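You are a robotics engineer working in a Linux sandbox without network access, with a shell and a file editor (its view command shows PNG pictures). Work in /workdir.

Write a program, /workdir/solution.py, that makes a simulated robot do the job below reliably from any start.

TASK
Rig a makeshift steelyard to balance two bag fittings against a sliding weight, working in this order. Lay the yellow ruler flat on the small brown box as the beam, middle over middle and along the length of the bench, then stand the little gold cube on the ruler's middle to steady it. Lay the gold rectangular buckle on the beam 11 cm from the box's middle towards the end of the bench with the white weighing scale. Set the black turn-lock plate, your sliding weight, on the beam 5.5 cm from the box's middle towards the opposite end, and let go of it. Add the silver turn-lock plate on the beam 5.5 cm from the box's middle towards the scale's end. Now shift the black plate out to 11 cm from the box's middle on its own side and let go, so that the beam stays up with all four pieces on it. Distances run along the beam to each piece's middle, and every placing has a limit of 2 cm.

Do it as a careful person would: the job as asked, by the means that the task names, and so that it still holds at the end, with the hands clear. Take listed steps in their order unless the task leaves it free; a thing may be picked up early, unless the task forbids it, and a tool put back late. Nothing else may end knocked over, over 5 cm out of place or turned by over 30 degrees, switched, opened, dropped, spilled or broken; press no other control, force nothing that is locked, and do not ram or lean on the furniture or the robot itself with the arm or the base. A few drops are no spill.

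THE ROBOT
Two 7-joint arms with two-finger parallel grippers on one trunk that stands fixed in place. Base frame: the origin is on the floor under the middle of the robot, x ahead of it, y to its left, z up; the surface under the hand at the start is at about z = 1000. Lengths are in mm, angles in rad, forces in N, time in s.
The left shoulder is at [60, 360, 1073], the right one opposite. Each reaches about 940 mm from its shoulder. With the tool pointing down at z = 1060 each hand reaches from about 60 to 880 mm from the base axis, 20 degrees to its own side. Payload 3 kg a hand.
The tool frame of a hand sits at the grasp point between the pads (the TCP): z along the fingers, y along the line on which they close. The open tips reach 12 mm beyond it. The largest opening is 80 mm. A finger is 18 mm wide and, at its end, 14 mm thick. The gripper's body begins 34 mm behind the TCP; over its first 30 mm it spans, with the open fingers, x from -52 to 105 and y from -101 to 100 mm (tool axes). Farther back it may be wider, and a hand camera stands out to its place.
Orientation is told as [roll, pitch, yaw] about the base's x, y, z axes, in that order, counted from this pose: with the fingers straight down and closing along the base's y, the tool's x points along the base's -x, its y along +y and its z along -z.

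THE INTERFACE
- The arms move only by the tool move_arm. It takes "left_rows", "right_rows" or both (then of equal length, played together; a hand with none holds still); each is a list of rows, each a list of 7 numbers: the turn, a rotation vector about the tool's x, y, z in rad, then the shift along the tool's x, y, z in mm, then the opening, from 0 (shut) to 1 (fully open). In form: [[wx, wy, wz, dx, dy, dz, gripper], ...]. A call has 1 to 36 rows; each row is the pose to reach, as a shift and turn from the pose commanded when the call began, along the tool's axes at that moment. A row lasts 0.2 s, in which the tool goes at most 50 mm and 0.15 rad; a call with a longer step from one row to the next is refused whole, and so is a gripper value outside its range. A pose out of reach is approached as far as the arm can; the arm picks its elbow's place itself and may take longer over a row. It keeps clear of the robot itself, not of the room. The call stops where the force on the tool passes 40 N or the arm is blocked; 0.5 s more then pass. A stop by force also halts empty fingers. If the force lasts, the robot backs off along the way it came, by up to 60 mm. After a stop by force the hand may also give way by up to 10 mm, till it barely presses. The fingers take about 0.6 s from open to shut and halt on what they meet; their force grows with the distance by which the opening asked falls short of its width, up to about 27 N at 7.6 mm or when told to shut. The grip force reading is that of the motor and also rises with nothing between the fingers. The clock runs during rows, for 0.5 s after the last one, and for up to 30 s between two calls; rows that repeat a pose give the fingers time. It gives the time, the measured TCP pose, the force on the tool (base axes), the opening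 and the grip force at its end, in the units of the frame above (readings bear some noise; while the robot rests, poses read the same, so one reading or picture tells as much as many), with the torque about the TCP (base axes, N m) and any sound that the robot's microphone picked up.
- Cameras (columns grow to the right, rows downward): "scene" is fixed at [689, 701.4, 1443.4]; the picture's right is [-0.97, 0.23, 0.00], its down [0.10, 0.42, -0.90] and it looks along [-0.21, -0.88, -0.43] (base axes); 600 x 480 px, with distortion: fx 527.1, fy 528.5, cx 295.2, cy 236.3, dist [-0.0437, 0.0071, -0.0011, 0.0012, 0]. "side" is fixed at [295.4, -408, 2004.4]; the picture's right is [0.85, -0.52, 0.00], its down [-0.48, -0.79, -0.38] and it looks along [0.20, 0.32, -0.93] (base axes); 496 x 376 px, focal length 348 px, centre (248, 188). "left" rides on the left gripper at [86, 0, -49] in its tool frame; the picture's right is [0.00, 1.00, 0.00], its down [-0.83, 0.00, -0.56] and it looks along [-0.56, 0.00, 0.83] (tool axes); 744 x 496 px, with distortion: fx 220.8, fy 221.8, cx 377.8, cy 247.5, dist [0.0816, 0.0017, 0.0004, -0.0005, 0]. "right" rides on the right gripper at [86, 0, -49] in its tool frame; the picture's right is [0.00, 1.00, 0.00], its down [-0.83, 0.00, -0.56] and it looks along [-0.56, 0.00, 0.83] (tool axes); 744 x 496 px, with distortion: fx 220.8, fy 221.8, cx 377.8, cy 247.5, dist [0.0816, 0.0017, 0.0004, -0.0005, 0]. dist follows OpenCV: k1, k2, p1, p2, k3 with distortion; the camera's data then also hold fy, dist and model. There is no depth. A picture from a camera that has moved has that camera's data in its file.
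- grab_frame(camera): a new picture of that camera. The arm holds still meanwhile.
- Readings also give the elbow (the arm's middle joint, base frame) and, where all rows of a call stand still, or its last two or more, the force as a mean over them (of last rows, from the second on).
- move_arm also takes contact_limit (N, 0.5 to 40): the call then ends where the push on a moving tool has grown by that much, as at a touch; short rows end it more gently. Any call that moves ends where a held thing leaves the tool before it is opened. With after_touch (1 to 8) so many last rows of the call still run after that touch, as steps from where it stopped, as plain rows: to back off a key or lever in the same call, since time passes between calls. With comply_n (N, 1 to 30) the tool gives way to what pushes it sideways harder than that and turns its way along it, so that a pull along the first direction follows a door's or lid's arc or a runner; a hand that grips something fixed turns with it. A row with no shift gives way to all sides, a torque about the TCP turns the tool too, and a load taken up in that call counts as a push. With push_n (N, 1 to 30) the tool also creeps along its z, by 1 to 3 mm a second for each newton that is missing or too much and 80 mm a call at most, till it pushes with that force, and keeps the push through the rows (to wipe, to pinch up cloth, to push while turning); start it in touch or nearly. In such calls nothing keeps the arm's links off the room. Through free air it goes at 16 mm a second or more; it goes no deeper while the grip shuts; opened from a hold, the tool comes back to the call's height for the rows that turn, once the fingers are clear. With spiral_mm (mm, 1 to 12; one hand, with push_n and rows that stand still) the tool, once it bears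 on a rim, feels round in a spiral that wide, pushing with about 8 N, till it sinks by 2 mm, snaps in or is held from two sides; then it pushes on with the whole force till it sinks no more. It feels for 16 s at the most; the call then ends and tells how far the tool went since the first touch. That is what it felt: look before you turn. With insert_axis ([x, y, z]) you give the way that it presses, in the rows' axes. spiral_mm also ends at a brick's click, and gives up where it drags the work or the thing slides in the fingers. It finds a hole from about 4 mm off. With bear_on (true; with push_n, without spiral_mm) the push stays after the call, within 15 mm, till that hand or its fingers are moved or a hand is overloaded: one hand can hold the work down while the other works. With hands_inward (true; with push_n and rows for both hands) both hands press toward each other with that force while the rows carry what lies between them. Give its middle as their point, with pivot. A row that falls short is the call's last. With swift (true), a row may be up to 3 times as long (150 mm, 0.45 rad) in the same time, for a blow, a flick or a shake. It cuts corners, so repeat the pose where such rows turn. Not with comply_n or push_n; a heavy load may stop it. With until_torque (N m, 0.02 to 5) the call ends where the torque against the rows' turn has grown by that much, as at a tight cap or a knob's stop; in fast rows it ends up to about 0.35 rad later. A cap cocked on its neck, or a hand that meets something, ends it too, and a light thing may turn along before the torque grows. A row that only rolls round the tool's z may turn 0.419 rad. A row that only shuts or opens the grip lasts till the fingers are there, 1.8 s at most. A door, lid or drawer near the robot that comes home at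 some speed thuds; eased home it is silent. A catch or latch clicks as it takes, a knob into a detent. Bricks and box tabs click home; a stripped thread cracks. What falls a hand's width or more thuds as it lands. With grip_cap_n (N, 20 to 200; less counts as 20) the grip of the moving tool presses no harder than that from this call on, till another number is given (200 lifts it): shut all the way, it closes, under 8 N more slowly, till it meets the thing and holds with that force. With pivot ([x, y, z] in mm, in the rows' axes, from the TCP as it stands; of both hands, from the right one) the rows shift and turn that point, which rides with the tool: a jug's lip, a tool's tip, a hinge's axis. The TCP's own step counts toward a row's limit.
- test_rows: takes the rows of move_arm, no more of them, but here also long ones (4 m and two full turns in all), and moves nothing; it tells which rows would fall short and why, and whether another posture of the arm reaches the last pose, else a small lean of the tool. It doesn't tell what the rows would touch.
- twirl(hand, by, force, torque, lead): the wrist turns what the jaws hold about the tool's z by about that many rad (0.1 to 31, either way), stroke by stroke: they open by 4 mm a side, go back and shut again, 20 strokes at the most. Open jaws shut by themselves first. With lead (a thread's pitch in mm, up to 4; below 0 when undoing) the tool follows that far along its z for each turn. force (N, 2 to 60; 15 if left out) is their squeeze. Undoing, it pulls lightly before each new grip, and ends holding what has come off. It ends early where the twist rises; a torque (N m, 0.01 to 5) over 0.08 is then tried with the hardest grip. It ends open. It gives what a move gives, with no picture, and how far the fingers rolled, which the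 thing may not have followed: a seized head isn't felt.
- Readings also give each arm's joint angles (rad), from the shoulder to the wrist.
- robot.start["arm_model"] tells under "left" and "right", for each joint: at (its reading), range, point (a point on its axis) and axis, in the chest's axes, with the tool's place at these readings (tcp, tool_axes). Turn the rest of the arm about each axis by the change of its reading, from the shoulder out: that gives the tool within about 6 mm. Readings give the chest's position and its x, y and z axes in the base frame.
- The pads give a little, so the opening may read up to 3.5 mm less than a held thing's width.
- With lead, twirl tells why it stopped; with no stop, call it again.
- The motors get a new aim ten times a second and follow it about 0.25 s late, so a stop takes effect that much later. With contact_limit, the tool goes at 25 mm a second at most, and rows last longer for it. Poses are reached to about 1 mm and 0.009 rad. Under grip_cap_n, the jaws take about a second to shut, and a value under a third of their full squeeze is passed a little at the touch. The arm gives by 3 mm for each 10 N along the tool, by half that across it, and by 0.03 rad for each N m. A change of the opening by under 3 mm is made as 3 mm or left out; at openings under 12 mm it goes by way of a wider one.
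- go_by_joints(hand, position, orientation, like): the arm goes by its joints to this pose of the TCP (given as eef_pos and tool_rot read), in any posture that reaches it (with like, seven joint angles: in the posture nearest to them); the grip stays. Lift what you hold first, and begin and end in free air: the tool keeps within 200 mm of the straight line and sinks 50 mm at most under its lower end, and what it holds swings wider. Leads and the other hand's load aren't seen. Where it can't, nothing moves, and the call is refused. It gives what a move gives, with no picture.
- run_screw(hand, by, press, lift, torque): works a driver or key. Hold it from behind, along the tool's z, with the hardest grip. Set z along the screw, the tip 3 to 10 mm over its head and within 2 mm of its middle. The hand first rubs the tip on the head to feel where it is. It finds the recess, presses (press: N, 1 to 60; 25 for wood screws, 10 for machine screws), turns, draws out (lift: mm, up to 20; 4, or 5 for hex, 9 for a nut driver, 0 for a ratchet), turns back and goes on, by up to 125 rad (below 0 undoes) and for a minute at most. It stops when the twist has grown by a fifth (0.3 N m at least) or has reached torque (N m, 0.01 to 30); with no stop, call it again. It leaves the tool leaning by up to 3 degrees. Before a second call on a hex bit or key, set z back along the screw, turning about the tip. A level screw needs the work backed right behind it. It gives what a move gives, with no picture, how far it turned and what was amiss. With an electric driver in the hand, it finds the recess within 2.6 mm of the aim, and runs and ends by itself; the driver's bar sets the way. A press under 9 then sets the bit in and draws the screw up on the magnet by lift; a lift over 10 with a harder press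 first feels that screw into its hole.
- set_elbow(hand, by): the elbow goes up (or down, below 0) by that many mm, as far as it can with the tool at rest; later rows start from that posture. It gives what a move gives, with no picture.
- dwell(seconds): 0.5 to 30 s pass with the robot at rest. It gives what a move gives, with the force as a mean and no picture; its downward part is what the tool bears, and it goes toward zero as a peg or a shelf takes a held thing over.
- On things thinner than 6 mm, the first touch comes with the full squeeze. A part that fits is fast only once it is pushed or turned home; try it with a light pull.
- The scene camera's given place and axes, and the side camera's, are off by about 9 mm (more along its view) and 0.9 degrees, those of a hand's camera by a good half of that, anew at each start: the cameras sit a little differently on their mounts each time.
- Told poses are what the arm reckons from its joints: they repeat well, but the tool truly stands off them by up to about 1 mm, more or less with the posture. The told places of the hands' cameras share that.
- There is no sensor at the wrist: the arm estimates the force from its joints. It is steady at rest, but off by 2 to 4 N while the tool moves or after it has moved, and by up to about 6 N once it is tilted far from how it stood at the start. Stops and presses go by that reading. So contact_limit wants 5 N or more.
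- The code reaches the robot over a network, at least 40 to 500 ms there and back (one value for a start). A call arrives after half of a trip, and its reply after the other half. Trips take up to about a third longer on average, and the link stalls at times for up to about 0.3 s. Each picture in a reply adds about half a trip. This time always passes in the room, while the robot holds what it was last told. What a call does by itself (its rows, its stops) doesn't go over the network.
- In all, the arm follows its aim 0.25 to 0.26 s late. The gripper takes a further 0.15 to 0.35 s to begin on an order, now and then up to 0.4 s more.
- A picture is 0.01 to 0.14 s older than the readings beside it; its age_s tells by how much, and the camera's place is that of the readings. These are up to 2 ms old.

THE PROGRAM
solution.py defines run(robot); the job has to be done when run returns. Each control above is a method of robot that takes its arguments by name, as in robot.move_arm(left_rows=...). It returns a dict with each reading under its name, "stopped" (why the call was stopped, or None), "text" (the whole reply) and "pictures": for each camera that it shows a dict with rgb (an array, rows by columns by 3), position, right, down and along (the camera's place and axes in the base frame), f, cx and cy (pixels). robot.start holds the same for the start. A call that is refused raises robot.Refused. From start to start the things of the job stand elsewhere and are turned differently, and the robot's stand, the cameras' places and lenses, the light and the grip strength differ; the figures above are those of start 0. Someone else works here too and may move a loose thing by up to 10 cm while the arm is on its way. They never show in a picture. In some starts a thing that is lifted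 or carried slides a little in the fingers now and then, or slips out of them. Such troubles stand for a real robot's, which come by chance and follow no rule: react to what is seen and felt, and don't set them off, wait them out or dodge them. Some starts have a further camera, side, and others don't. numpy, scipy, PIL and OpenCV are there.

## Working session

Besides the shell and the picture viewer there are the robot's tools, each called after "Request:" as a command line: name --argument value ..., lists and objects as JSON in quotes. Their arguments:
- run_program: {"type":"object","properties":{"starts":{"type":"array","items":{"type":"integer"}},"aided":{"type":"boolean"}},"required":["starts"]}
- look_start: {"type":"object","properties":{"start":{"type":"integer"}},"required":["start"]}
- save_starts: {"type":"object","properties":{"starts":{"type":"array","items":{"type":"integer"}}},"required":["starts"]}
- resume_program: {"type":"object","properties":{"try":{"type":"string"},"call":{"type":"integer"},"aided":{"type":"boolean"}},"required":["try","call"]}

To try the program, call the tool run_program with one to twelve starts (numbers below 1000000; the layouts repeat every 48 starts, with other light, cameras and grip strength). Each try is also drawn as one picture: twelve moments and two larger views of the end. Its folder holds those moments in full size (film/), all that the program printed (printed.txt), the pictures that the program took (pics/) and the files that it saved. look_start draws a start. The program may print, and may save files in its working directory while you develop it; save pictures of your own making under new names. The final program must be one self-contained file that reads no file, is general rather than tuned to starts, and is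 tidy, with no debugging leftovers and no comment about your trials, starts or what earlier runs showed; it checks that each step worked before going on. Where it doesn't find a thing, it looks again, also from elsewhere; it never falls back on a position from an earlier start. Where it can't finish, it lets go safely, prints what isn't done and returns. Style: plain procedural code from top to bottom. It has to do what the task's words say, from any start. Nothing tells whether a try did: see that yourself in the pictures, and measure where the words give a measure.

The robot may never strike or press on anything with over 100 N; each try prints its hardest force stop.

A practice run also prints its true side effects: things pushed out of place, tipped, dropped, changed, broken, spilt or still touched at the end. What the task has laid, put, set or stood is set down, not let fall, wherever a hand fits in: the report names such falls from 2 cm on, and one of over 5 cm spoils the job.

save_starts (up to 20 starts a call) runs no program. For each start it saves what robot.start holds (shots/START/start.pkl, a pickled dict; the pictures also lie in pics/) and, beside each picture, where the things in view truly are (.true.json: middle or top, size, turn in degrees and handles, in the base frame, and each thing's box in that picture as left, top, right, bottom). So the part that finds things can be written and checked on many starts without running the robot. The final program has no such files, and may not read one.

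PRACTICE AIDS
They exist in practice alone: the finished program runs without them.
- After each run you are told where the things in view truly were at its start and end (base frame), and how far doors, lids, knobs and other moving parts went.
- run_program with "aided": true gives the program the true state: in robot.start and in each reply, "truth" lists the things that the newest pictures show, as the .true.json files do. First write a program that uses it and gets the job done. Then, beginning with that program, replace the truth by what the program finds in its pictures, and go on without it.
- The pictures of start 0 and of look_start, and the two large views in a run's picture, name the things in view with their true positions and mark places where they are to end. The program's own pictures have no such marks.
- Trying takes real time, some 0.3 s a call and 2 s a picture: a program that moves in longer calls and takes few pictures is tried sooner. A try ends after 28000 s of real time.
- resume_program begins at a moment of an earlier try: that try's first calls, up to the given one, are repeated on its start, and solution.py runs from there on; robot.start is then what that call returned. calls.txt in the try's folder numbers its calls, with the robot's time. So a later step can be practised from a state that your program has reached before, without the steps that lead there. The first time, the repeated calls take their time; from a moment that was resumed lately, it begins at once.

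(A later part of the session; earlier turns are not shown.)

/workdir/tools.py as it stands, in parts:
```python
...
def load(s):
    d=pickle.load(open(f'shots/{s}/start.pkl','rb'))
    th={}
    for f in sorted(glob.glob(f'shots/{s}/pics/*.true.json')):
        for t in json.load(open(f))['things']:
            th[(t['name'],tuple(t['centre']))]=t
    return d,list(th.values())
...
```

View /workdir/runs/031_start4460/film.png

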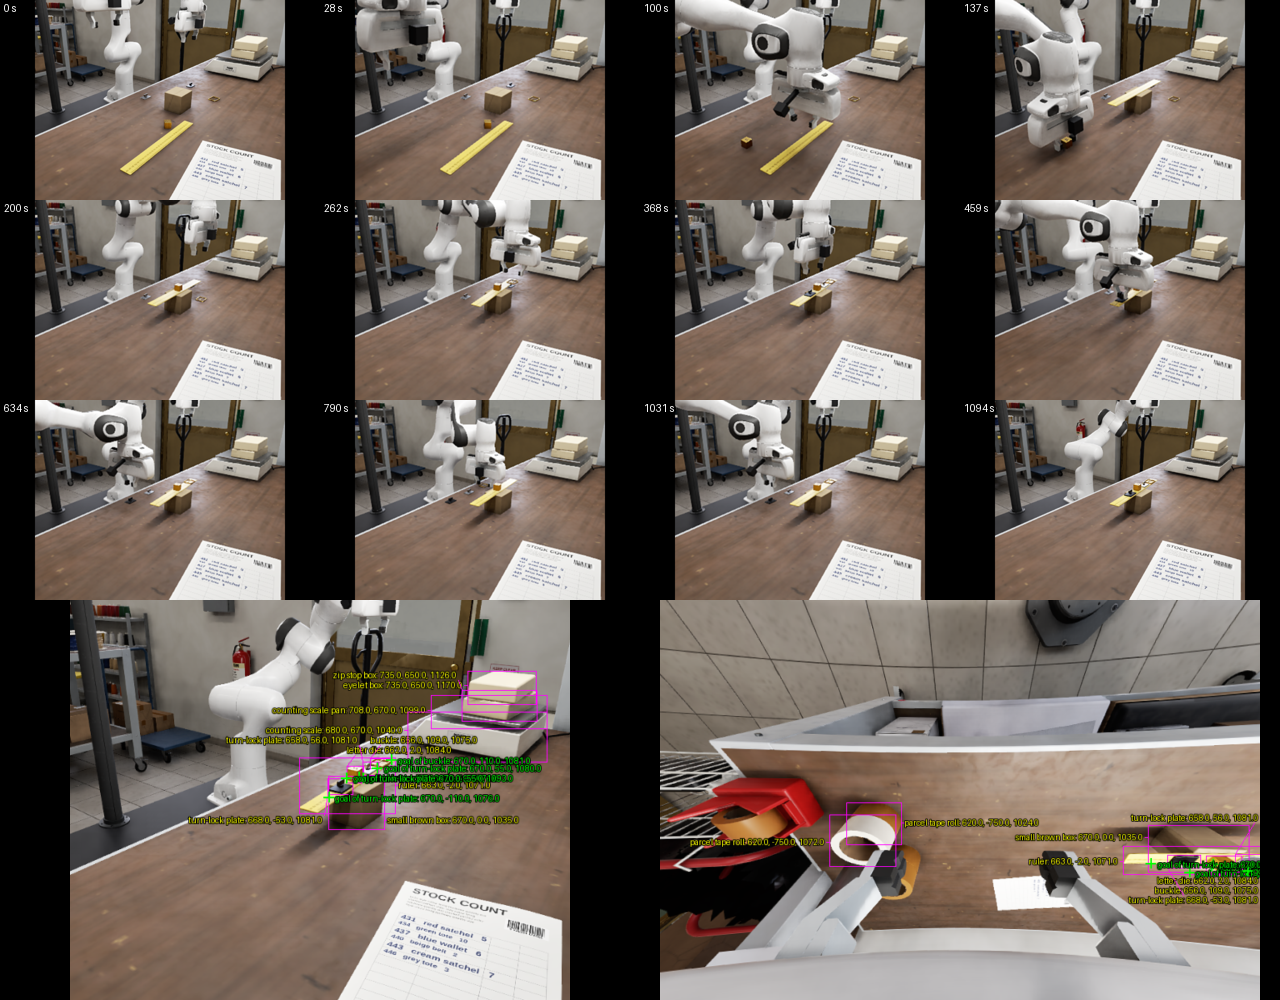

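```bash
cd /workdir && cp solution.py dev/final_031.py && awk '$4!="move_arm" && $4!="grab_frame" {printf "%s:%s:%s ",$1,$2,substr($4,1,4)}' runs/031_start4460/calls.txt; echo; tail -8 runs/031_start4460/calls.txt | tr '\n' ';'; python - <<'E'
import json,glob,numpy as np
T={int(l.split()[0]):l.split()[1] for l in open('runs/031_start4460/calls.txt')}
G=[int(l.split()[0]) for l in open('runs/031_start4460/calls.txt') if 'grab' in l]
F=[f for f in sorted(glob.glob('runs/031_start4460/pics/*.json')) if not f.split('/')[-1].startswith('000')]
print(len(G),len(F))
out=[]
for g,f in list(zip(G,F))[8:]:
    j=json.load(open(f)); p=np.array(j['position']); r=np.array(j['right']); a=np.array(j['along']); z=np.cross(r,np.array(j['down']))
    x=-0.83*np.array(j['down'])-0.56*a; zz=-0.56*np.array(j['down'])+0.83*a; t=p-86*x+49*zz
    out.append('%d@%s %s(%d %d %d y%d)'%(g,T[g].split('.')[0],f.split('_')[-1][0],*t,np.degrees(np.arctan2(-r[0],r[1]))))
print('; '.join(out))
E
```

```text
66:167.8:test 161:384.4:test 273:627.1:test 277:635.5:test 295:668.4:go_b 372:842.0:test 482:1087.5:test 
476 1076.8 s move_arm;477 1079.0 s move_arm;478 1080.3 s move_arm;479 1082.1 s move_arm;480 1086.3 s move_arm;481 1087.4 s move_arm;482 1087.5 s test_rows;483 1093.6 s move_arm;106 106
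20@70 r(714 -138 1075 y126); 23@75 r(716 -139 1016 y129); 31@93 r(644 0 1155 y0); 33@99 r(752 -221 1071 y90); 38@108 r(756 -220 1011 y91); 43@118 r(668 0 1083 y90); 47@126 r(643 0 1154 y0); 49@132 r(641 -331 1075 y0); 52@136 r(641 -330 1016 y0); 60@151 r(643 0 1154 y0); 63@164 l(736 176 1071 y-4); 71@176 l(743 168 1013 y-6); 75@180 l(718 168 1201 y0); 77@186 l(736 144 1200 y75); 79@189 l(693 108 1132 y74); 81@196 l(705 145 1069 y4); 83@200 l(676 133 1200 y0); 85@206 l(694 108 1200 y74); 87@209 l(694 108 1133 y74); 89@218 l(704 145 1069 y5); 103@254 l(643 0 1154 y0); 105@262 l(666 109 1121 y-90); 108@266 l(664 108 1085 y-89); 116@282 l(642 0 1154 y0); 118@288 l(487 119 1073 y-89); 123@296 l(487 120 1013 y-89); 131@311 l(644 0 1154 y0); 133@318 l(588 250 1079 y-89); 136@323 l(588 247 1020 y-90); 144@340 l(644 0 1154 y0); 146@347 l(504 11 1079 y-89); 149@352 l(508 8 1019 y-89); 157@368 l(643 0 1155 y0); 163@385 r(668 -54 1127 y95); 166@390 r(667 -53 1092 y94); 174@403 r(644 0 1155 y0); 177@419 l(655 55 1127 y-84); 180@423 l(657 53 1092 y-85); 188@439 l(642 1 1155 y0); 191@453 r(672 -109 1127 y95); 194@457 r(671 -109 1092 y94); 202@471 r(645 0 1154 y0); 204@479 r(668 -52 1127 y95); 207@483 r(668 -54 1091 y95); 215@498 r(643 2 1154 y0); 217@505 r(488 -57 1079 y90); 220@510 r(488 -57 1019 y90); 228@526 r(644 2 1155 y0); 230@534 r(666 -51 1128 y95); 233@538 r(667 -52 1092 y95); 241@554 r(643 2 1154 y0); 244@568 l(649 108 1120 y-83); 247@573 l(653 110 1085 y-84); 255@589 l(642 0 1154 y0); 257@594 l(486 180 1072 y-89); 262@603 l(487 181 1013 y-89); 270@618 l(644 0 1155 y0); 279@636 r(488 -57 1078 y90); 282@642 r(487 -58 1018 y90); 297@674 r(645 0 1154 y0); 299@683 r(668 -53 1127 y95); 302@687 r(668 -54 1092 y95); 310@703 r(644 1 1154 y0); 313@718 l(650 104 1122 y-84); 316@722 l(655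 108 1087 y-85); 324@739 l(642 0 1156 y0); 326@745 l(487 179 1073 y-89); 331@753 l(487 176 1013 y-89); 339@768 l(644 0 1154 y0); 341@775 l(651 107 1121 y-84); 344@780 l(654 111 1085 y-84); 352@796 l(644 0 1155 y0); 354@802 l(487 177 1072 y-89); 359@810 l(487 174 1013 y-89); 367@825 l(642 0 1156 y0); 374@843 r(488 -58 1079 y90); 377@848 r(488 -58 1019 y90); 385@864 r(644 0 1154 y0); 387@873 r(667 -52 1127 y95); 390@877 r(667 -53 1092 y95); 398@892 r(643 2 1154 y0); 401@907 l(652 111 1122 y-84); 404@912 l(653 112 1086 y-85); 412@929 l(642 1 1155 y0); 414@934 l(487 181 1072 y-89); 419@943 l(486 178 1013 y-90); 427@959 l(644 0 1155 y0); 430@973 r(488 -57 1079 y90); 433@979 r(489 -58 1019 y91); 441@994 r(645 0 1153 y0); 443@1004 r(667 -53 1127 y94); 446@1008 r(668 -53 1091 y94); 454@1024 r(644 1 1154 y0); 456@1031 r(488 -58 1078 y90); 459@1036 r(489 -59 1019 y91); 467@1052 r(644 1 1154 y0); 470@1066 l(487 59 1080 y-89); 473@1071 l(487 60 1020 y-89)
```

```bash
cd /workdir && ls && wc -l solution.py dev/p*.py && cat build.sh && cat dev/p1_head.py
```

```text
build.sh
dev
dev_backup_016
dev_backup_019
dev_backup_027
pics
runs
shots
solution.py
start0
tools.py
v
  1212 solution.py
   152 dev/p1_head.py
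   306 dev/p2_vision.py
   240 dev/p3_plan.py
   146 dev/p4_move.py
   368 dev/p5_job.py
    18 dev/p8_shut.py
    22 dev/p8_test.py
    67 dev/p9_debug.py
    20 dev/pads.py
    37 dev/pads2.py
    20 dev/plantest.py
    23 dev/plantest2.py
  2631 total
#!/bin/sh
cd /workdir; cat dev/p1_head.py dev/p2_vision.py dev/p3_plan.py dev/p4_move.py dev/p5_job.py > dev/clean.py
if [ "$1" = clean ]; then cp dev/clean.py solution.py; else cat dev/clean.py $1 dev/p9_debug.py > solution.py; fi
python -c "import solution" && wc -l solution.py
"""Rig a steelyard: a ruler on a box, a cube on its middle, two fittings and a sliding weight.

Lengths are in mm and angles in rad, in the robot's base frame.
A thing's place is [x, y, z, yaw, pitch, roll] of the middle of its foot; yaw follows its long side.
A tool pose is [x, y, z, yaw, lean]; the lean is a turn about the line on which the fingers close.
"""
import contextlib
import itertools

import cv2
import numpy as np
from scipy.spatial.transform import Rotation

QUARTER = np.pi / 2
HANDS = ("left", "right")
BENCH_TOP = 1000.0

# The job: each thing and its distance from the box's middle, positive towards the scale.
STEPS = (("ruler", 0), ("cube", 0), ("buckle", 110), ("black plate", -55),
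         ("silver plate", 55), ("black plate", -110))
PLATES = ("black plate", "silver plate")
PIECES = ("cube", "buckle") + PLATES

# The things: length, width and height.
SIZE = {"box": (80, 70, 70), "ruler": (313, 34, 3), "cube": (22, 22, 22), "buckle": (45, 37, 5),
        "black plate": (42, 28, 17), "silver plate": (42, 28, 17)}

# Their shapes as blocks (lowest and highest corner), where one block is not enough.
PLATE_SHAPE = (((-20.4, -13.2, 0.3), (20.4, 13.2, 3.3)), ((-9.6, -1.9, 16), (9.6, 1.9, 16.5)))
SHAPE = {"black plate": PLATE_SHAPE, "silver plate": PLATE_SHAPE,
         "buckle": (((-17, 14.8, 1.5), (17, 17.8, 3.5)), ((-17, -17.8, 1.5), (17, -14.8, 3.5)),
                    ((18.9, -13, 1.5), (21.9, 13, 3.5)), ((-21.9, -13, 1.5), (-18.9, 13, 3.5)),
                    ((-17, -1, 3), (17, 1, 4.3)))}

# Their colours as bounds on yellowness, log(G G / R B), and redness, log(R / G); both are 0 for white.
COLOURLESS = ((-0.23, -0.2), (0.12, 0.14))
TINT = {"bench": ((-0.13, 0.07), (0.05, 0.6)), "box": ((0.02, 0.0), (0.32, 0.45)),
        "ruler": ((0.12, -0.1), (9, 0.22)), "cube": ((0.22, 0.13), (9, 9)), "buckle": ((0.14, 0.09), (9, 9)),
        "black plate": COLOURLESS, "silver plate": COLOURLESS, "scale": ((-0.1, -0.1), (0.1, 0.05))}
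LEAST_FIT = 0.36    # of a shape's edges to a picture's, for a thing to count as seen
LEAST_MARKING = 0.011    # for a face to count as printed or lettered
MAP_CORNER, MAP_STEP, MAP_SHAPE = (150, -1000), 4, (250, 500)

# Ways to hold each thing: the tool's yaw against its long side in degrees, the width between the
# pads (None for a grip askew, only good for a move on the bench), the finger tips' height over
# its foot, the largest lean in degrees, the offsets from its middle, and a cost.
PLATE_GRIPS = (((0,), 5.5, 7, 45, (0, -6, 6), 0), ((90,), 20, 7, 45, (0, -4, 4), 15),
               ((-25, 25, -50, 50), None, 9, 45, (0,), 50))
GRIPS = {"ruler": (((0,), 33, 0, 15, (0, -20, 20, -40, 40, -60, 60, -80, 80, -100, 100), 0),),
         "cube": (((0, 90), 22, 4, 45, (0, -6, 6, -11, 11), 0), ((0, 90), 22, 13, 45, (0, -6, 6), 15),
                  ((22, 45, 68, 112, 135, 158), None, 12, 45, (0,), 50)),
         "buckle": (((0,), 36, 0, 45, (0, -10, 10), 0), ((90,), 44, 0, 45, (0, -8, 8), 3),
                    ((22, 45, 68, 112, 135, 158), None, 0, 40, (0,), 50)),
         "black plate": PLATE_GRIPS, "silver plate": PLATE_GRIPS}
ROLL = 1.22    # how far the cube is tipped to settle on its next face

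# The hand without its fingers, as blocks in the tool's axes (lowest and highest corner).
HAND_BLOCKS = (((-24, -102, -70), (24, 102, -34)), ((-33, -102, -112), (33, 102, -70)),
               ((-53, -19, -92), (-24, 19, -46)), ((70, -18, -88), (106, 18, -47)),
               ((33, -8, -106), (70, 8, -72)), ((-48, -48, -240), (48, 48, -112)))
PADS = (((-8.7, 40.2, -6), (8.5, 49.5, 9.2)), ((-8.7, -49.5, -6), (8.5, -40.2, 9.2)))  # dark, when open
TIP, FINGER_HALF_WIDTH, FULL_OPENING = 12.0, 9.0, 80.0
SHOULDER = {"left": np.array([60.0, 360.0, 1073.0]), "right": np.array([60.0, -360.0, 1073.0])}
OUTWARD = {"left": 1, "right": -1}
ARM_LENGTH, WRIST_BACK, WRIST_OFFSET, ARM_RADIUS = 719.0, 207.0, 88.0, 62.0
LAST_JOINT, LEAST_SPARE = (-3.45, 1.90), 4.0

# Where the left hand waits, in which posture, and from where it looks over the bench; the right hand mirrors it.
PARKING, PLAIN_POSTURE = (400, 520, 1300, 0, 0), (0, -0.5, 0, 2.0, 0, 1.5, 0)
LOOKOUTS = ((400, 400, 1260, 0, 0.15), (640, 370, 1250, 0, 0.1), (640, 100, 1230, 0, 0.1), (440, 100, 1230, 0, 0.1))

robot = None
places = {}    # where each thing was last seen
state = {}     # the latest readings, each hand's aim and camera, the bench's map, what is held or has fallen


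class Stuck(Exception):
    """The job cannot be carried on."""


# ---------------------------------------------------------------- geometry

def heading(angle):
    return np.array([np.cos(angle), np.sin(angle), 0.0])


def nearest_angle(angle, to, period=2 * np.pi):
    return to + (angle - to + period / 2) % period - period / 2


def turn_z(angle):
    c, s = np.cos(angle), np.sin(angle)
    return np.array([[c, -s, 0], [s, c, 0], [0, 0, 1.0]])


def axes_of(place):
    return Rotation.from_euler("ZYX", place[..., 3:]).as_matrix()


def tool_axes(pose):
    c, s = np.cos(pose[4]), np.sin(pose[4])
    return turn_z(pose[3]) @ np.array([[-c, 0, -s], [0, 1, 0], [s, 0, -c]])


def shifted(pose, by):
    return np.r_[pose[:3] + by, pose[3:]]


def turned(place, quarters):
    return np.r_[place[:3], place[3] + quarters * QUARTER, place[4:]]


def backed_off(pose, by):
    return shifted(pose, -by * tool_axes(pose)[:, 2])


def skin(blocks, spacing=7.0):
    """Points spread over the faces of some blocks."""
    points = []
    for low, high in blocks:
        ticks = [np.linspace(a, b, int(np.ceil((b - a) / spacing)) + 1) for a, b in zip(low, high)]
        grid = np.stack(np.meshgrid(*ticks), -1).reshape(-1, 3)
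        points.append(grid[(np.isclose(grid, low) | np.isclose(grid, high)).any(1)])
    return np.vstack(points)


def finger_blocks(opening):
    gap = opening / 2
    return [((-x, min(s * gap, s * (gap + y)), z0), (x, max(s * gap, s * (gap + y)), z1))
            for s in (-1, 1) for x, y, z0, z1 in ((9, 14, -6, TIP), (11, 26, -34, -6))]


def block_of(name):
    length, width, height = SIZE[name]
    return (-length / 2, -width / 2, 0), (length / 2, width / 2, height)


def shape_of(name):
    return np.array(SHAPE.get(name, [block_of(name)]), float)


def distance_to(points, place, size):
    """Distance of each point from a block that stands at a place; below 0 inside it."""
    local = (points - place[:3]) @ axes_of(place) - [0, 0, size[2] / 2]
    beyond = np.abs(local) - np.array(size) / 2
    return np.linalg.norm(np.maximum(beyond, 0), axis=-1) + np.minimum(beyond.max(-1), 0)


HAND_SKIN = skin(HAND_BLOCKS)
OPEN_HAND_SKIN = np.vstack([HAND_SKIN, skin(finger_blocks(FULL_OPENING))])
```

```bash
cd /workdir && cat dev/p3_plan.py dev/p4_move.py
```

```text
# ---------------------------------------------------------------- planning

def bearing(hand, pose):
    x, y, _ = pose[:3] - SHOULDER[hand]
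    return np.arctan2(y, x)


def wrist_of(hand, pose):
    """The wrist's middle when the arm reaches out straight to a pose, and the way it points."""
    along = tool_axes(pose)[:, 2]
    out = pose[:3] - WRIST_BACK * along - SHOULDER[hand]
    out = out - along * (out @ along)
    out /= np.linalg.norm(out)
    return pose[:3] - WRIST_BACK * along - WRIST_OFFSET * out, out


def spare_reach(hand, pose):
    """How much farther the arm could stretch at a pose."""
    return ARM_LENGTH - np.linalg.norm(wrist_of(hand, pose)[0] - SHOULDER[hand])


def within_reach(hand, pose):
    """The pose, drawn in towards the shoulder if it is too far out."""
    for _ in range(3):
        pose = shifted(pose, -max(0, LEAST_SPARE - spare_reach(hand, pose)) * heading(bearing(hand, pose)))
    return pose


def within_wrist_range(hand, pose):
    """The pose with its yaw counted as the last joint can take it, or None."""
    x, y, _ = wrist_of(hand, pose)[1] @ tool_axes(pose)
    joint = nearest_angle(-OUTWARD[hand] * np.arctan2(y, -x), np.mean(LAST_JOINT))
    if not LAST_JOINT[0] < joint < LAST_JOINT[1]:
        return None
    return np.r_[pose[:3], nearest_angle(pose[3], bearing(hand, pose) + OUTWARD[hand] * joint), pose[4]]


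def is_raised(place):
    return place[2] > BENCH_TOP + 30


def obstacles(scene, *left_out):
    return [(place, SIZE[name]) for name, place in scene.items() if name not in left_out] + state["ends"]


def clearance(hand, pose, fingers, blocks):
    """The least gap between the hand or forearm and the blocks or the bench."""
    axes = tool_axes(pose)
    body, fingers = HAND_SKIN @ axes.T + pose[:3], fingers @ axes.T + pose[:3]
    wrist = wrist_of(hand, pose)[0]
    forearm = wrist + np.linspace(0, 0.4, 8)[:, None] * (SHOULDER[hand] + [0, 0, 160] - wrist)
    gaps = [body[:, 2].min() - BENCH_TOP]
    for place, size in blocks:
        top = place[2] + size[2]
        if forearm[:, 2].min() < top + ARM_RADIUS + 15:
            gaps.append(distance_to(forearm, place, size).min() - ARM_RADIUS)
        if distance_to(pose[:3], place, size) < 220:
            near = np.vstack([body[body[:, 2] < top + 15], fingers[fingers[:, 2] < top - 1]])
            gaps.append(distance_to(near, place, size).min(initial=np.inf))
    return min(gaps)


def grips_of(name):
    """Every way to hold a thing, the plainest first."""
    length, _, height = SIZE[name]
    grips = []
    for turns, width, lift, most_lean, offsets, cost in GRIPS[name]:
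        opening = min((width or length + 12) + 18, FULL_OPENING)
        fingers = skin(finger_blocks(opening))
        for hand, turn, flip, lean, offset in itertools.product(
                HANDS, turns, (0, 180), range(-most_lean, most_lean + 1, 5), offsets):
            tilt, misses = np.radians(lean), state["misses"].count((name, hand, np.radians(turn + flip)))
            grips.append({"name": name, "hand": hand, "turn": np.radians(turn + flip), "lean": tilt,
                          "offset": offset, "width": width, "opening": opening, "fingers": fingers,
                          "lift": lift, "depth": height - lift,
                          "height": lift + TIP * np.cos(tilt) + FINGER_HALF_WIDTH * abs(np.sin(tilt)),
                          "cost": cost + abs(lean) * (1 if lift else 3) + 120 * abs(offset) / length + 20 * misses})
    return sorted(grips, key=lambda grip: grip["cost"])


def pose_for(grip, place):
    """The tool's pose when a grip holds its thing at a place; None if the wrist can't turn so far."""
    point = place[:3] + axes_of(place) @ (grip["offset"] * heading(grip["turn"]) + [0, 0, grip["height"]])
    lean = grip["lean"] + place[4] * np.cos(grip["turn"])
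    return within_wrist_range(grip["hand"], np.r_[point, place[3] + grip["turn"], lean])


def way_out(grip, pose):
    """The poses from a grip back along the fingers to where the hand waits and looks."""
    back = 36 if pose[2] > BENCH_TOP + 60 else 60
    return [pose] + [within_reach(grip["hand"], backed_off(pose, by)) for by in range(12, back + 1, 12)]


def way_up(grip, pose):
    """The same for a loaded hand. An upright one keeps its load low."""
    return way_out(grip, pose)[:3 if abs(pose[4]) < 0.1 else None]


def grip_cost(grip, place, blocks, least_gap=4):
    """What it costs to bring a grip to a place and away again; infinite where it can't be done."""
    hand, pose = grip["hand"], pose_for(grip, place)
    if pose is None:
        return np.inf
    spare = min(spare_reach(hand, pose), spare_reach(hand, backed_off(pose, grip["depth"] + 4)))
    if spare < least_gap:
        return np.inf
    way = way_out(grip, pose)
    way += [within_reach(hand, shifted(way[-1], [0, 0, up]))
            for up in np.arange(15, BENCH_TOP + 110 - way[-1][2], 15)]
    gap = np.inf
    for step in way:
        gap = min(gap, clearance(hand, step, grip["fingers"], blocks))
        if gap < least_gap:
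            return np.inf
    return (2 * max(0, 12 - gap) + 0.4 * max(0, 20 - spare) + 0.01 * (400 - OUTWARD[hand] * place[1])
            + 2 * abs(pose[3] - bearing(hand, pose)))


def goal_places(name, distance, scene):
    """The places, alike but for their turn, at which a thing is to end; each with a cost."""
    box, along = scene["box"], state["along"]
    if name == "ruler":
        return [(np.r_[box[:2], box[2] + SIZE["box"][2], along + flip, 0, 0], 0) for flip in (0, np.pi)]
    beam = scene["ruler"]
    direction = nearest_angle(beam[3], along, np.pi)
    point = beam[:3] + heading(direction) * (state["scale side"] * distance + (box[:3] - beam[:3]) @ heading(direction))
    return [(np.r_[point[:2], beam[2] + SIZE["ruler"][2], direction + k * QUARTER, 0, 0], 8 * (k % 2))
            for k in range(4)]


def cheapest(options):
    return min(options, key=lambda option: option[0], default=(np.inf, None, None))


def best_carry(name, grips, goals, scene):
    """The cheapest way to carry a thing to one of its goals, as (cost, grip, goal)."""
    blocks = obstacles(scene, name)
    best = (np.inf, None, None)
    for grip in grips:
        cost = grip["cost"]
        if grip["width"] and cost < best[0]:
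            cost += grip_cost(grip, scene[name], blocks)
            if cost < best[0]:
                best = cheapest([best] + [(cost + extra + grip_cost(grip, goal, blocks), grip, goal)
                                          for goal, extra in goals])
    return best


def good_grips(grips, targets, blocks):
    """Those grips that work at one of some places and cost little more than the best, with their cost."""
    found, least = [], np.inf
    for grip in grips:
        if grip["cost"] < least + 20:
            cost = grip["cost"] + min(extra + grip_cost(grip, place, blocks) for place, extra in targets)
            least = min(least, cost)
            found.append((cost, grip))
    return sorted((entry for entry in found if entry[0] < least + 20), key=lambda entry: entry[0])


def cheapest_at(place, priced_grips, blocks):
    """The cheapest of some grips at a place, as (cost, grip, place)."""
    best = (np.inf, None, None)
    for cost, grip in priced_grips:
        if cost < best[0]:
            best = cheapest([best, (cost + grip_cost(grip, place, blocks), grip, place)])
    return best


def clear_spots(name):
    """Bare places on the bench, away from the beam and the other things, each with a cost."""
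    beam, others = np.r_[places["box"][:3], state["along"], 0, 0], obstacles(places, name)
    outline = skin([block_of(name)], 15) @ turn_z(state["along"]).T
    spots = []
    for along, across in itertools.product(range(-390, 391, 30), range(-180, 181, 30)):
        spot = shifted(beam, turn_z(state["along"]) @ [along, across, 0])
        room = min(distance_to(outline + spot[:3], place, size).min() for place, size in others)
        beam_room = np.inf if name == "ruler" else distance_to(spot[:3], beam, SIZE["ruler"])
        if room > 22 and beam_room > 90 and on_map("bare", outline + spot[:3]).all():
            spots.append((0.02 * np.linalg.norm(spot[:2] - places[name][:2])
                          + 0.2 * max(0, 60 - room) + 0.05 * max(0, 160 - beam_room), spot))
    return sorted(spots, key=lambda entry: entry[0])


def best_detour(name, grips, goals, later):
    """The cheapest carry to a clear spot from which one of some grips takes a thing on to a goal in a later scene."""
    now_blocks, later_blocks = obstacles(places, name), obstacles(later, name)
    first = good_grips(grips_of(name), [(places[name], 0)], now_blocks)
    second = good_grips([grip for grip in grips if grip["width"]], goals, later_blocks)
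    best = (np.inf, None, None)
    for extra, spot in clear_spots(name) if first and second else ():
        if first[0][0] + second[0][0] + extra + 12 > best[0]:
            break
        for quarters in range(4) if name == "cube" else (0, 2):
            cost, grip, place = cheapest_at(turned(spot, quarters), first, now_blocks)
            if cost + second[0][0] + extra < best[0]:
                best = cheapest([best, (cost + cheapest_at(place, second, later_blocks)[0] + extra, grip, place)])
    return best


def carry_or_detour(name, grips, goals, later, in_the_way=False):
    """The next carry towards some goals, as (grip, goal, whether that is only a stop on the bench)."""
    cost, grip, goal = best_carry(name, grips, goals, later)
    if cost > 35 or in_the_way:
        detour = best_detour(name, grips, goals, later)
        if detour[0] + 5 < cost or in_the_way:
            return detour[1], detour[2], True
    return grip, goal, False


def plan_carry(name, distance, beam_laid):
    """The next carry that takes a piece towards its place on the steelyard."""
    later, in_the_way = dict(places), False
    if not beam_laid:
        later["ruler"] = goal_places("ruler", 0, places)[0][0]
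        # A ruler that fell lies over what it meets, so then it has to go first.
        on_ruler = "ruler" not in state["fallen"] and distance_to(places[name][:3], places["ruler"], SIZE["ruler"]) < 8
        in_the_way = on_ruler or is_raised(places[name])
    return carry_or_detour(name, grips_of(name), goal_places(name, distance, later), later, in_the_way)


def plan_roll():
    """The next carry towards tipping the cube so far that it settles with its front face up."""
    grips = [grip for grip in grips_of("cube") if abs(np.sin(grip["turn"])) < 0.1 and not grip["offset"]]
    tipped = np.array([0, 0, SIZE["cube"][0] / 2 * np.sin(ROLL), 0, -ROLL, 0])
    goals = [(turned(spot + tipped, quarters), extra)
             for extra, spot in clear_spots("cube")[:30:3] for quarters in range(4)]
    return carry_or_detour("cube", grips, goals, places)


def plan_hand_over(giver):
    """The other hand's grip for taking the ruler over, and where it can then lay it."""
    takers = [(grip["cost"], grip) for grip in grips_of("ruler") if grip["hand"] != giver["hand"]
              and not grip["lean"] and abs(grip["offset"] - giver["offset"]) == 40]
    for goal in [goal_places("ruler", 0, places)[0][0]] + [spot for _, spot in clear_spots("ruler")]:
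        _, taker, _ = cheapest_at(goal, takers, obstacles(places, "ruler"))
        if taker:
            return taker, goal
    return None


# ---------------------------------------------------------------- moving

def reading(hand, what):
    return np.array(state["reply"][f"{hand}_{what}"], float)


def measured_pose(hand):
    point, (x, y, z) = reading(hand, "eef_pos"), measured_axes(hand).T
    rough_yaw = bearing(hand, point) + OUTWARD[hand] * reading(hand, "joint angles")[6]
    return np.r_[point, nearest_angle(np.arctan2(-y[0], y[1]), rough_yaw), np.arctan2(x[2], -z[2])]


def measured_axes(hand):
    return Rotation.from_euler("xyz", reading(hand, "tool_rot")).as_matrix() @ np.diag([-1.0, 1, -1])


def move_through(hand, poses, **options):
    """One call of the arm, a row for each pose. Tells whether it ran to its end."""
    aim, axes = state["aim"][hand], state["axes"][hand]
    rows = [[*Rotation.from_matrix(axes.T @ tool_axes(pose)).as_rotvec(), *((pose[:3] - aim[:3]) @ axes),
             state["opening"][hand] / FULL_OPENING] for pose in poses]
    state["reply"] = robot.move_arm(**{f"{hand}_rows": np.array(rows).tolist()}, **options)
    state["aim"][hand], state["axes"][hand] = poses[-1], tool_axes(poses[-1])
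    return not state["reply"]["stopped"]


def is_at_aim(hand, within):
    miss = measured_pose(hand) - state["aim"][hand]
    return np.linalg.norm(miss[:3]) < within and np.abs(miss[3:]).max() < within / 100


def reset_aim(hand):
    """Count the next rows from where the tool is measured to be."""
    state["aim"][hand], state["axes"][hand] = measured_pose(hand), measured_axes(hand)


def has_drifted(hand):
    """Whether a tool that is off its aim is neither pushed aside nor at the end of its reach."""
    still = [[0] * 6 + [state["opening"][hand] / FULL_OPENING]]
    return (np.linalg.norm(reading(hand, "force")) < 8
            and "every row is in reach" in robot.test_rows(**{f"{hand}_rows": still})["text"])


def follow(hand, way, step, **options):
    """Take the tool through some poses, so many mm a row. Tells whether it came to the last."""
    poses = [state["aim"][hand]]
    for end in way:
        start = poses[-1]
        count = max(1, np.linalg.norm(end[:3] - start[:3]) / step, np.abs(end[3:] - start[3:]).sum() / 0.12)
        poses += list(np.linspace(start, end, int(np.ceil(count)) + 1)[1:])
    for first in range(1, len(poses), 30):
        part = poses[first:first + 30]
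        going = move_through(hand, part, **options)
        for has_settled in (False, True):
            if going and not is_at_aim(hand, 2):
                if has_settled and is_at_aim(hand, 30) and has_drifted(hand):
                    reset_aim(hand)
                going = move_through(hand, part[-1:] * 3, **options)
        if not going or not is_at_aim(hand, 4):
            if not going or not is_at_aim(hand, 30):
                reset_aim(hand)
            return False
    return True


def set_fingers(hand, opening):
    state["opening"][hand] = opening
    follow(hand, [state["aim"][hand]] * 2, 1)


def feel_along(hand, way, step):
    """Follow a way gently, and give up where the tool twice meets something at one spot."""
    for _ in range(4):
        before = state["aim"][hand]
        ahead = np.argmin([np.linalg.norm(pose[:3] - before[:3]) for pose in way])
        if follow(hand, way[min(ahead + 1, len(way) - 1):], step, contact_limit=6):
            return True
        if np.linalg.norm(state["aim"][hand][:3] - before[:3]) < 1.5 or has_slipped():
            break
    return False


def has_slipped():
    return "left the tool" in (state["reply"]["stopped"] or "")


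def safe_height(pose, held=None):
    """The height at which the hand, and what it holds, passes over the bench and all on it."""
    points = np.vstack([OPEN_HAND_SKIN, held["skin"]] if held else [OPEN_HAND_SKIN]) @ tool_axes(pose).T
    height = BENCH_TOP + (30 if held else 100) - points[:, 2].min()
    for place, size in obstacles(places, held and held["name"]):
        top = place[2] + size[2] + size[0] / 2 * abs(np.sin(place[4]))
        level = (points + pose[:3]) * [1, 1, 0] + [0, 0, place[2]]
        over = points[distance_to(level, place * [1, 1, 1, 1, 0, 0], size) < 15, 2]
        height = max(height, top + 10 - over.min(initial=np.inf))
    return height


def travel(hand, goal, held=None, via=None):
    """Go to a pose over everything in the way; low with a load, well up without one."""
    start = state["aim"][hand]
    corners = np.array([start, goal] if via is None else [start, np.r_[via[:2], goal[2:]], goal])
    legs = np.maximum(np.linalg.norm(np.diff(corners[:, :2], axis=0), axis=1) / 24,
                      np.abs(np.diff(corners[:, 3:], axis=0)).sum(1) / 0.11)
    if legs.sum() < 0.5:
        return follow(hand, [goal], 20)
    way = np.vstack([start] + [np.linspace(a, b, int(leg) + 2)[1:] for a, b, leg in zip(corners, corners[1:], legs)])
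    if held:
        way[:, 2] = min(start[2], goal[2])
    needed = np.array([max(safe_height(pose, held), safe_height(within_reach(hand, shifted(pose, [0, 0, 60])), held))
                       for pose in way])
    apart = np.abs(np.subtract.outer(np.arange(len(way)), np.arange(len(way))))
    way[:, 2] = np.maximum(way[:, 2], (needed - 20 * np.maximum(apart - 1, 0)).max(1))
    return follow(hand, [within_reach(hand, pose) for pose in way] + [goal], 32 if held else 45)


def mirrored(hand, pose):
    return np.multiply(pose, [1, OUTWARD[hand], 1, 1, 1])


def unwind(hand):
    """Lift an empty hand and park it by its joints, which frees an arm that has come to their ends."""
    aim, parking = state["aim"][hand], mirrored(hand, PARKING)
    follow(hand, [within_reach(hand, np.r_[aim[:2], parking[2], aim[3:]])], 30)
    with contextlib.suppress(robot.Refused):
        state["reply"] = robot.go_by_joints(hand=hand, position=parking[:3].tolist(), orientation=[0, 0, 0],
                                            like=list(PLAIN_POSTURE))
        reset_aim(hand)


def park(hand):
    state["opening"][hand], parking = FULL_OPENING, mirrored(hand, PARKING)
    if np.abs(state["aim"][hand] - parking).max() > 5 and not travel(hand, parking):
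        unwind(hand)


def bring(hand, pose, opening=FULL_OPENING):
    """Take an empty hand to a pose, with the other one out of the way. Tells whether it came there."""
    park(HANDS[hand == "left"])
    state["opening"][hand], state["hand"] = opening, hand
    if travel(hand, pose):
        return True
    unwind(hand)
    return travel(hand, pose)
```

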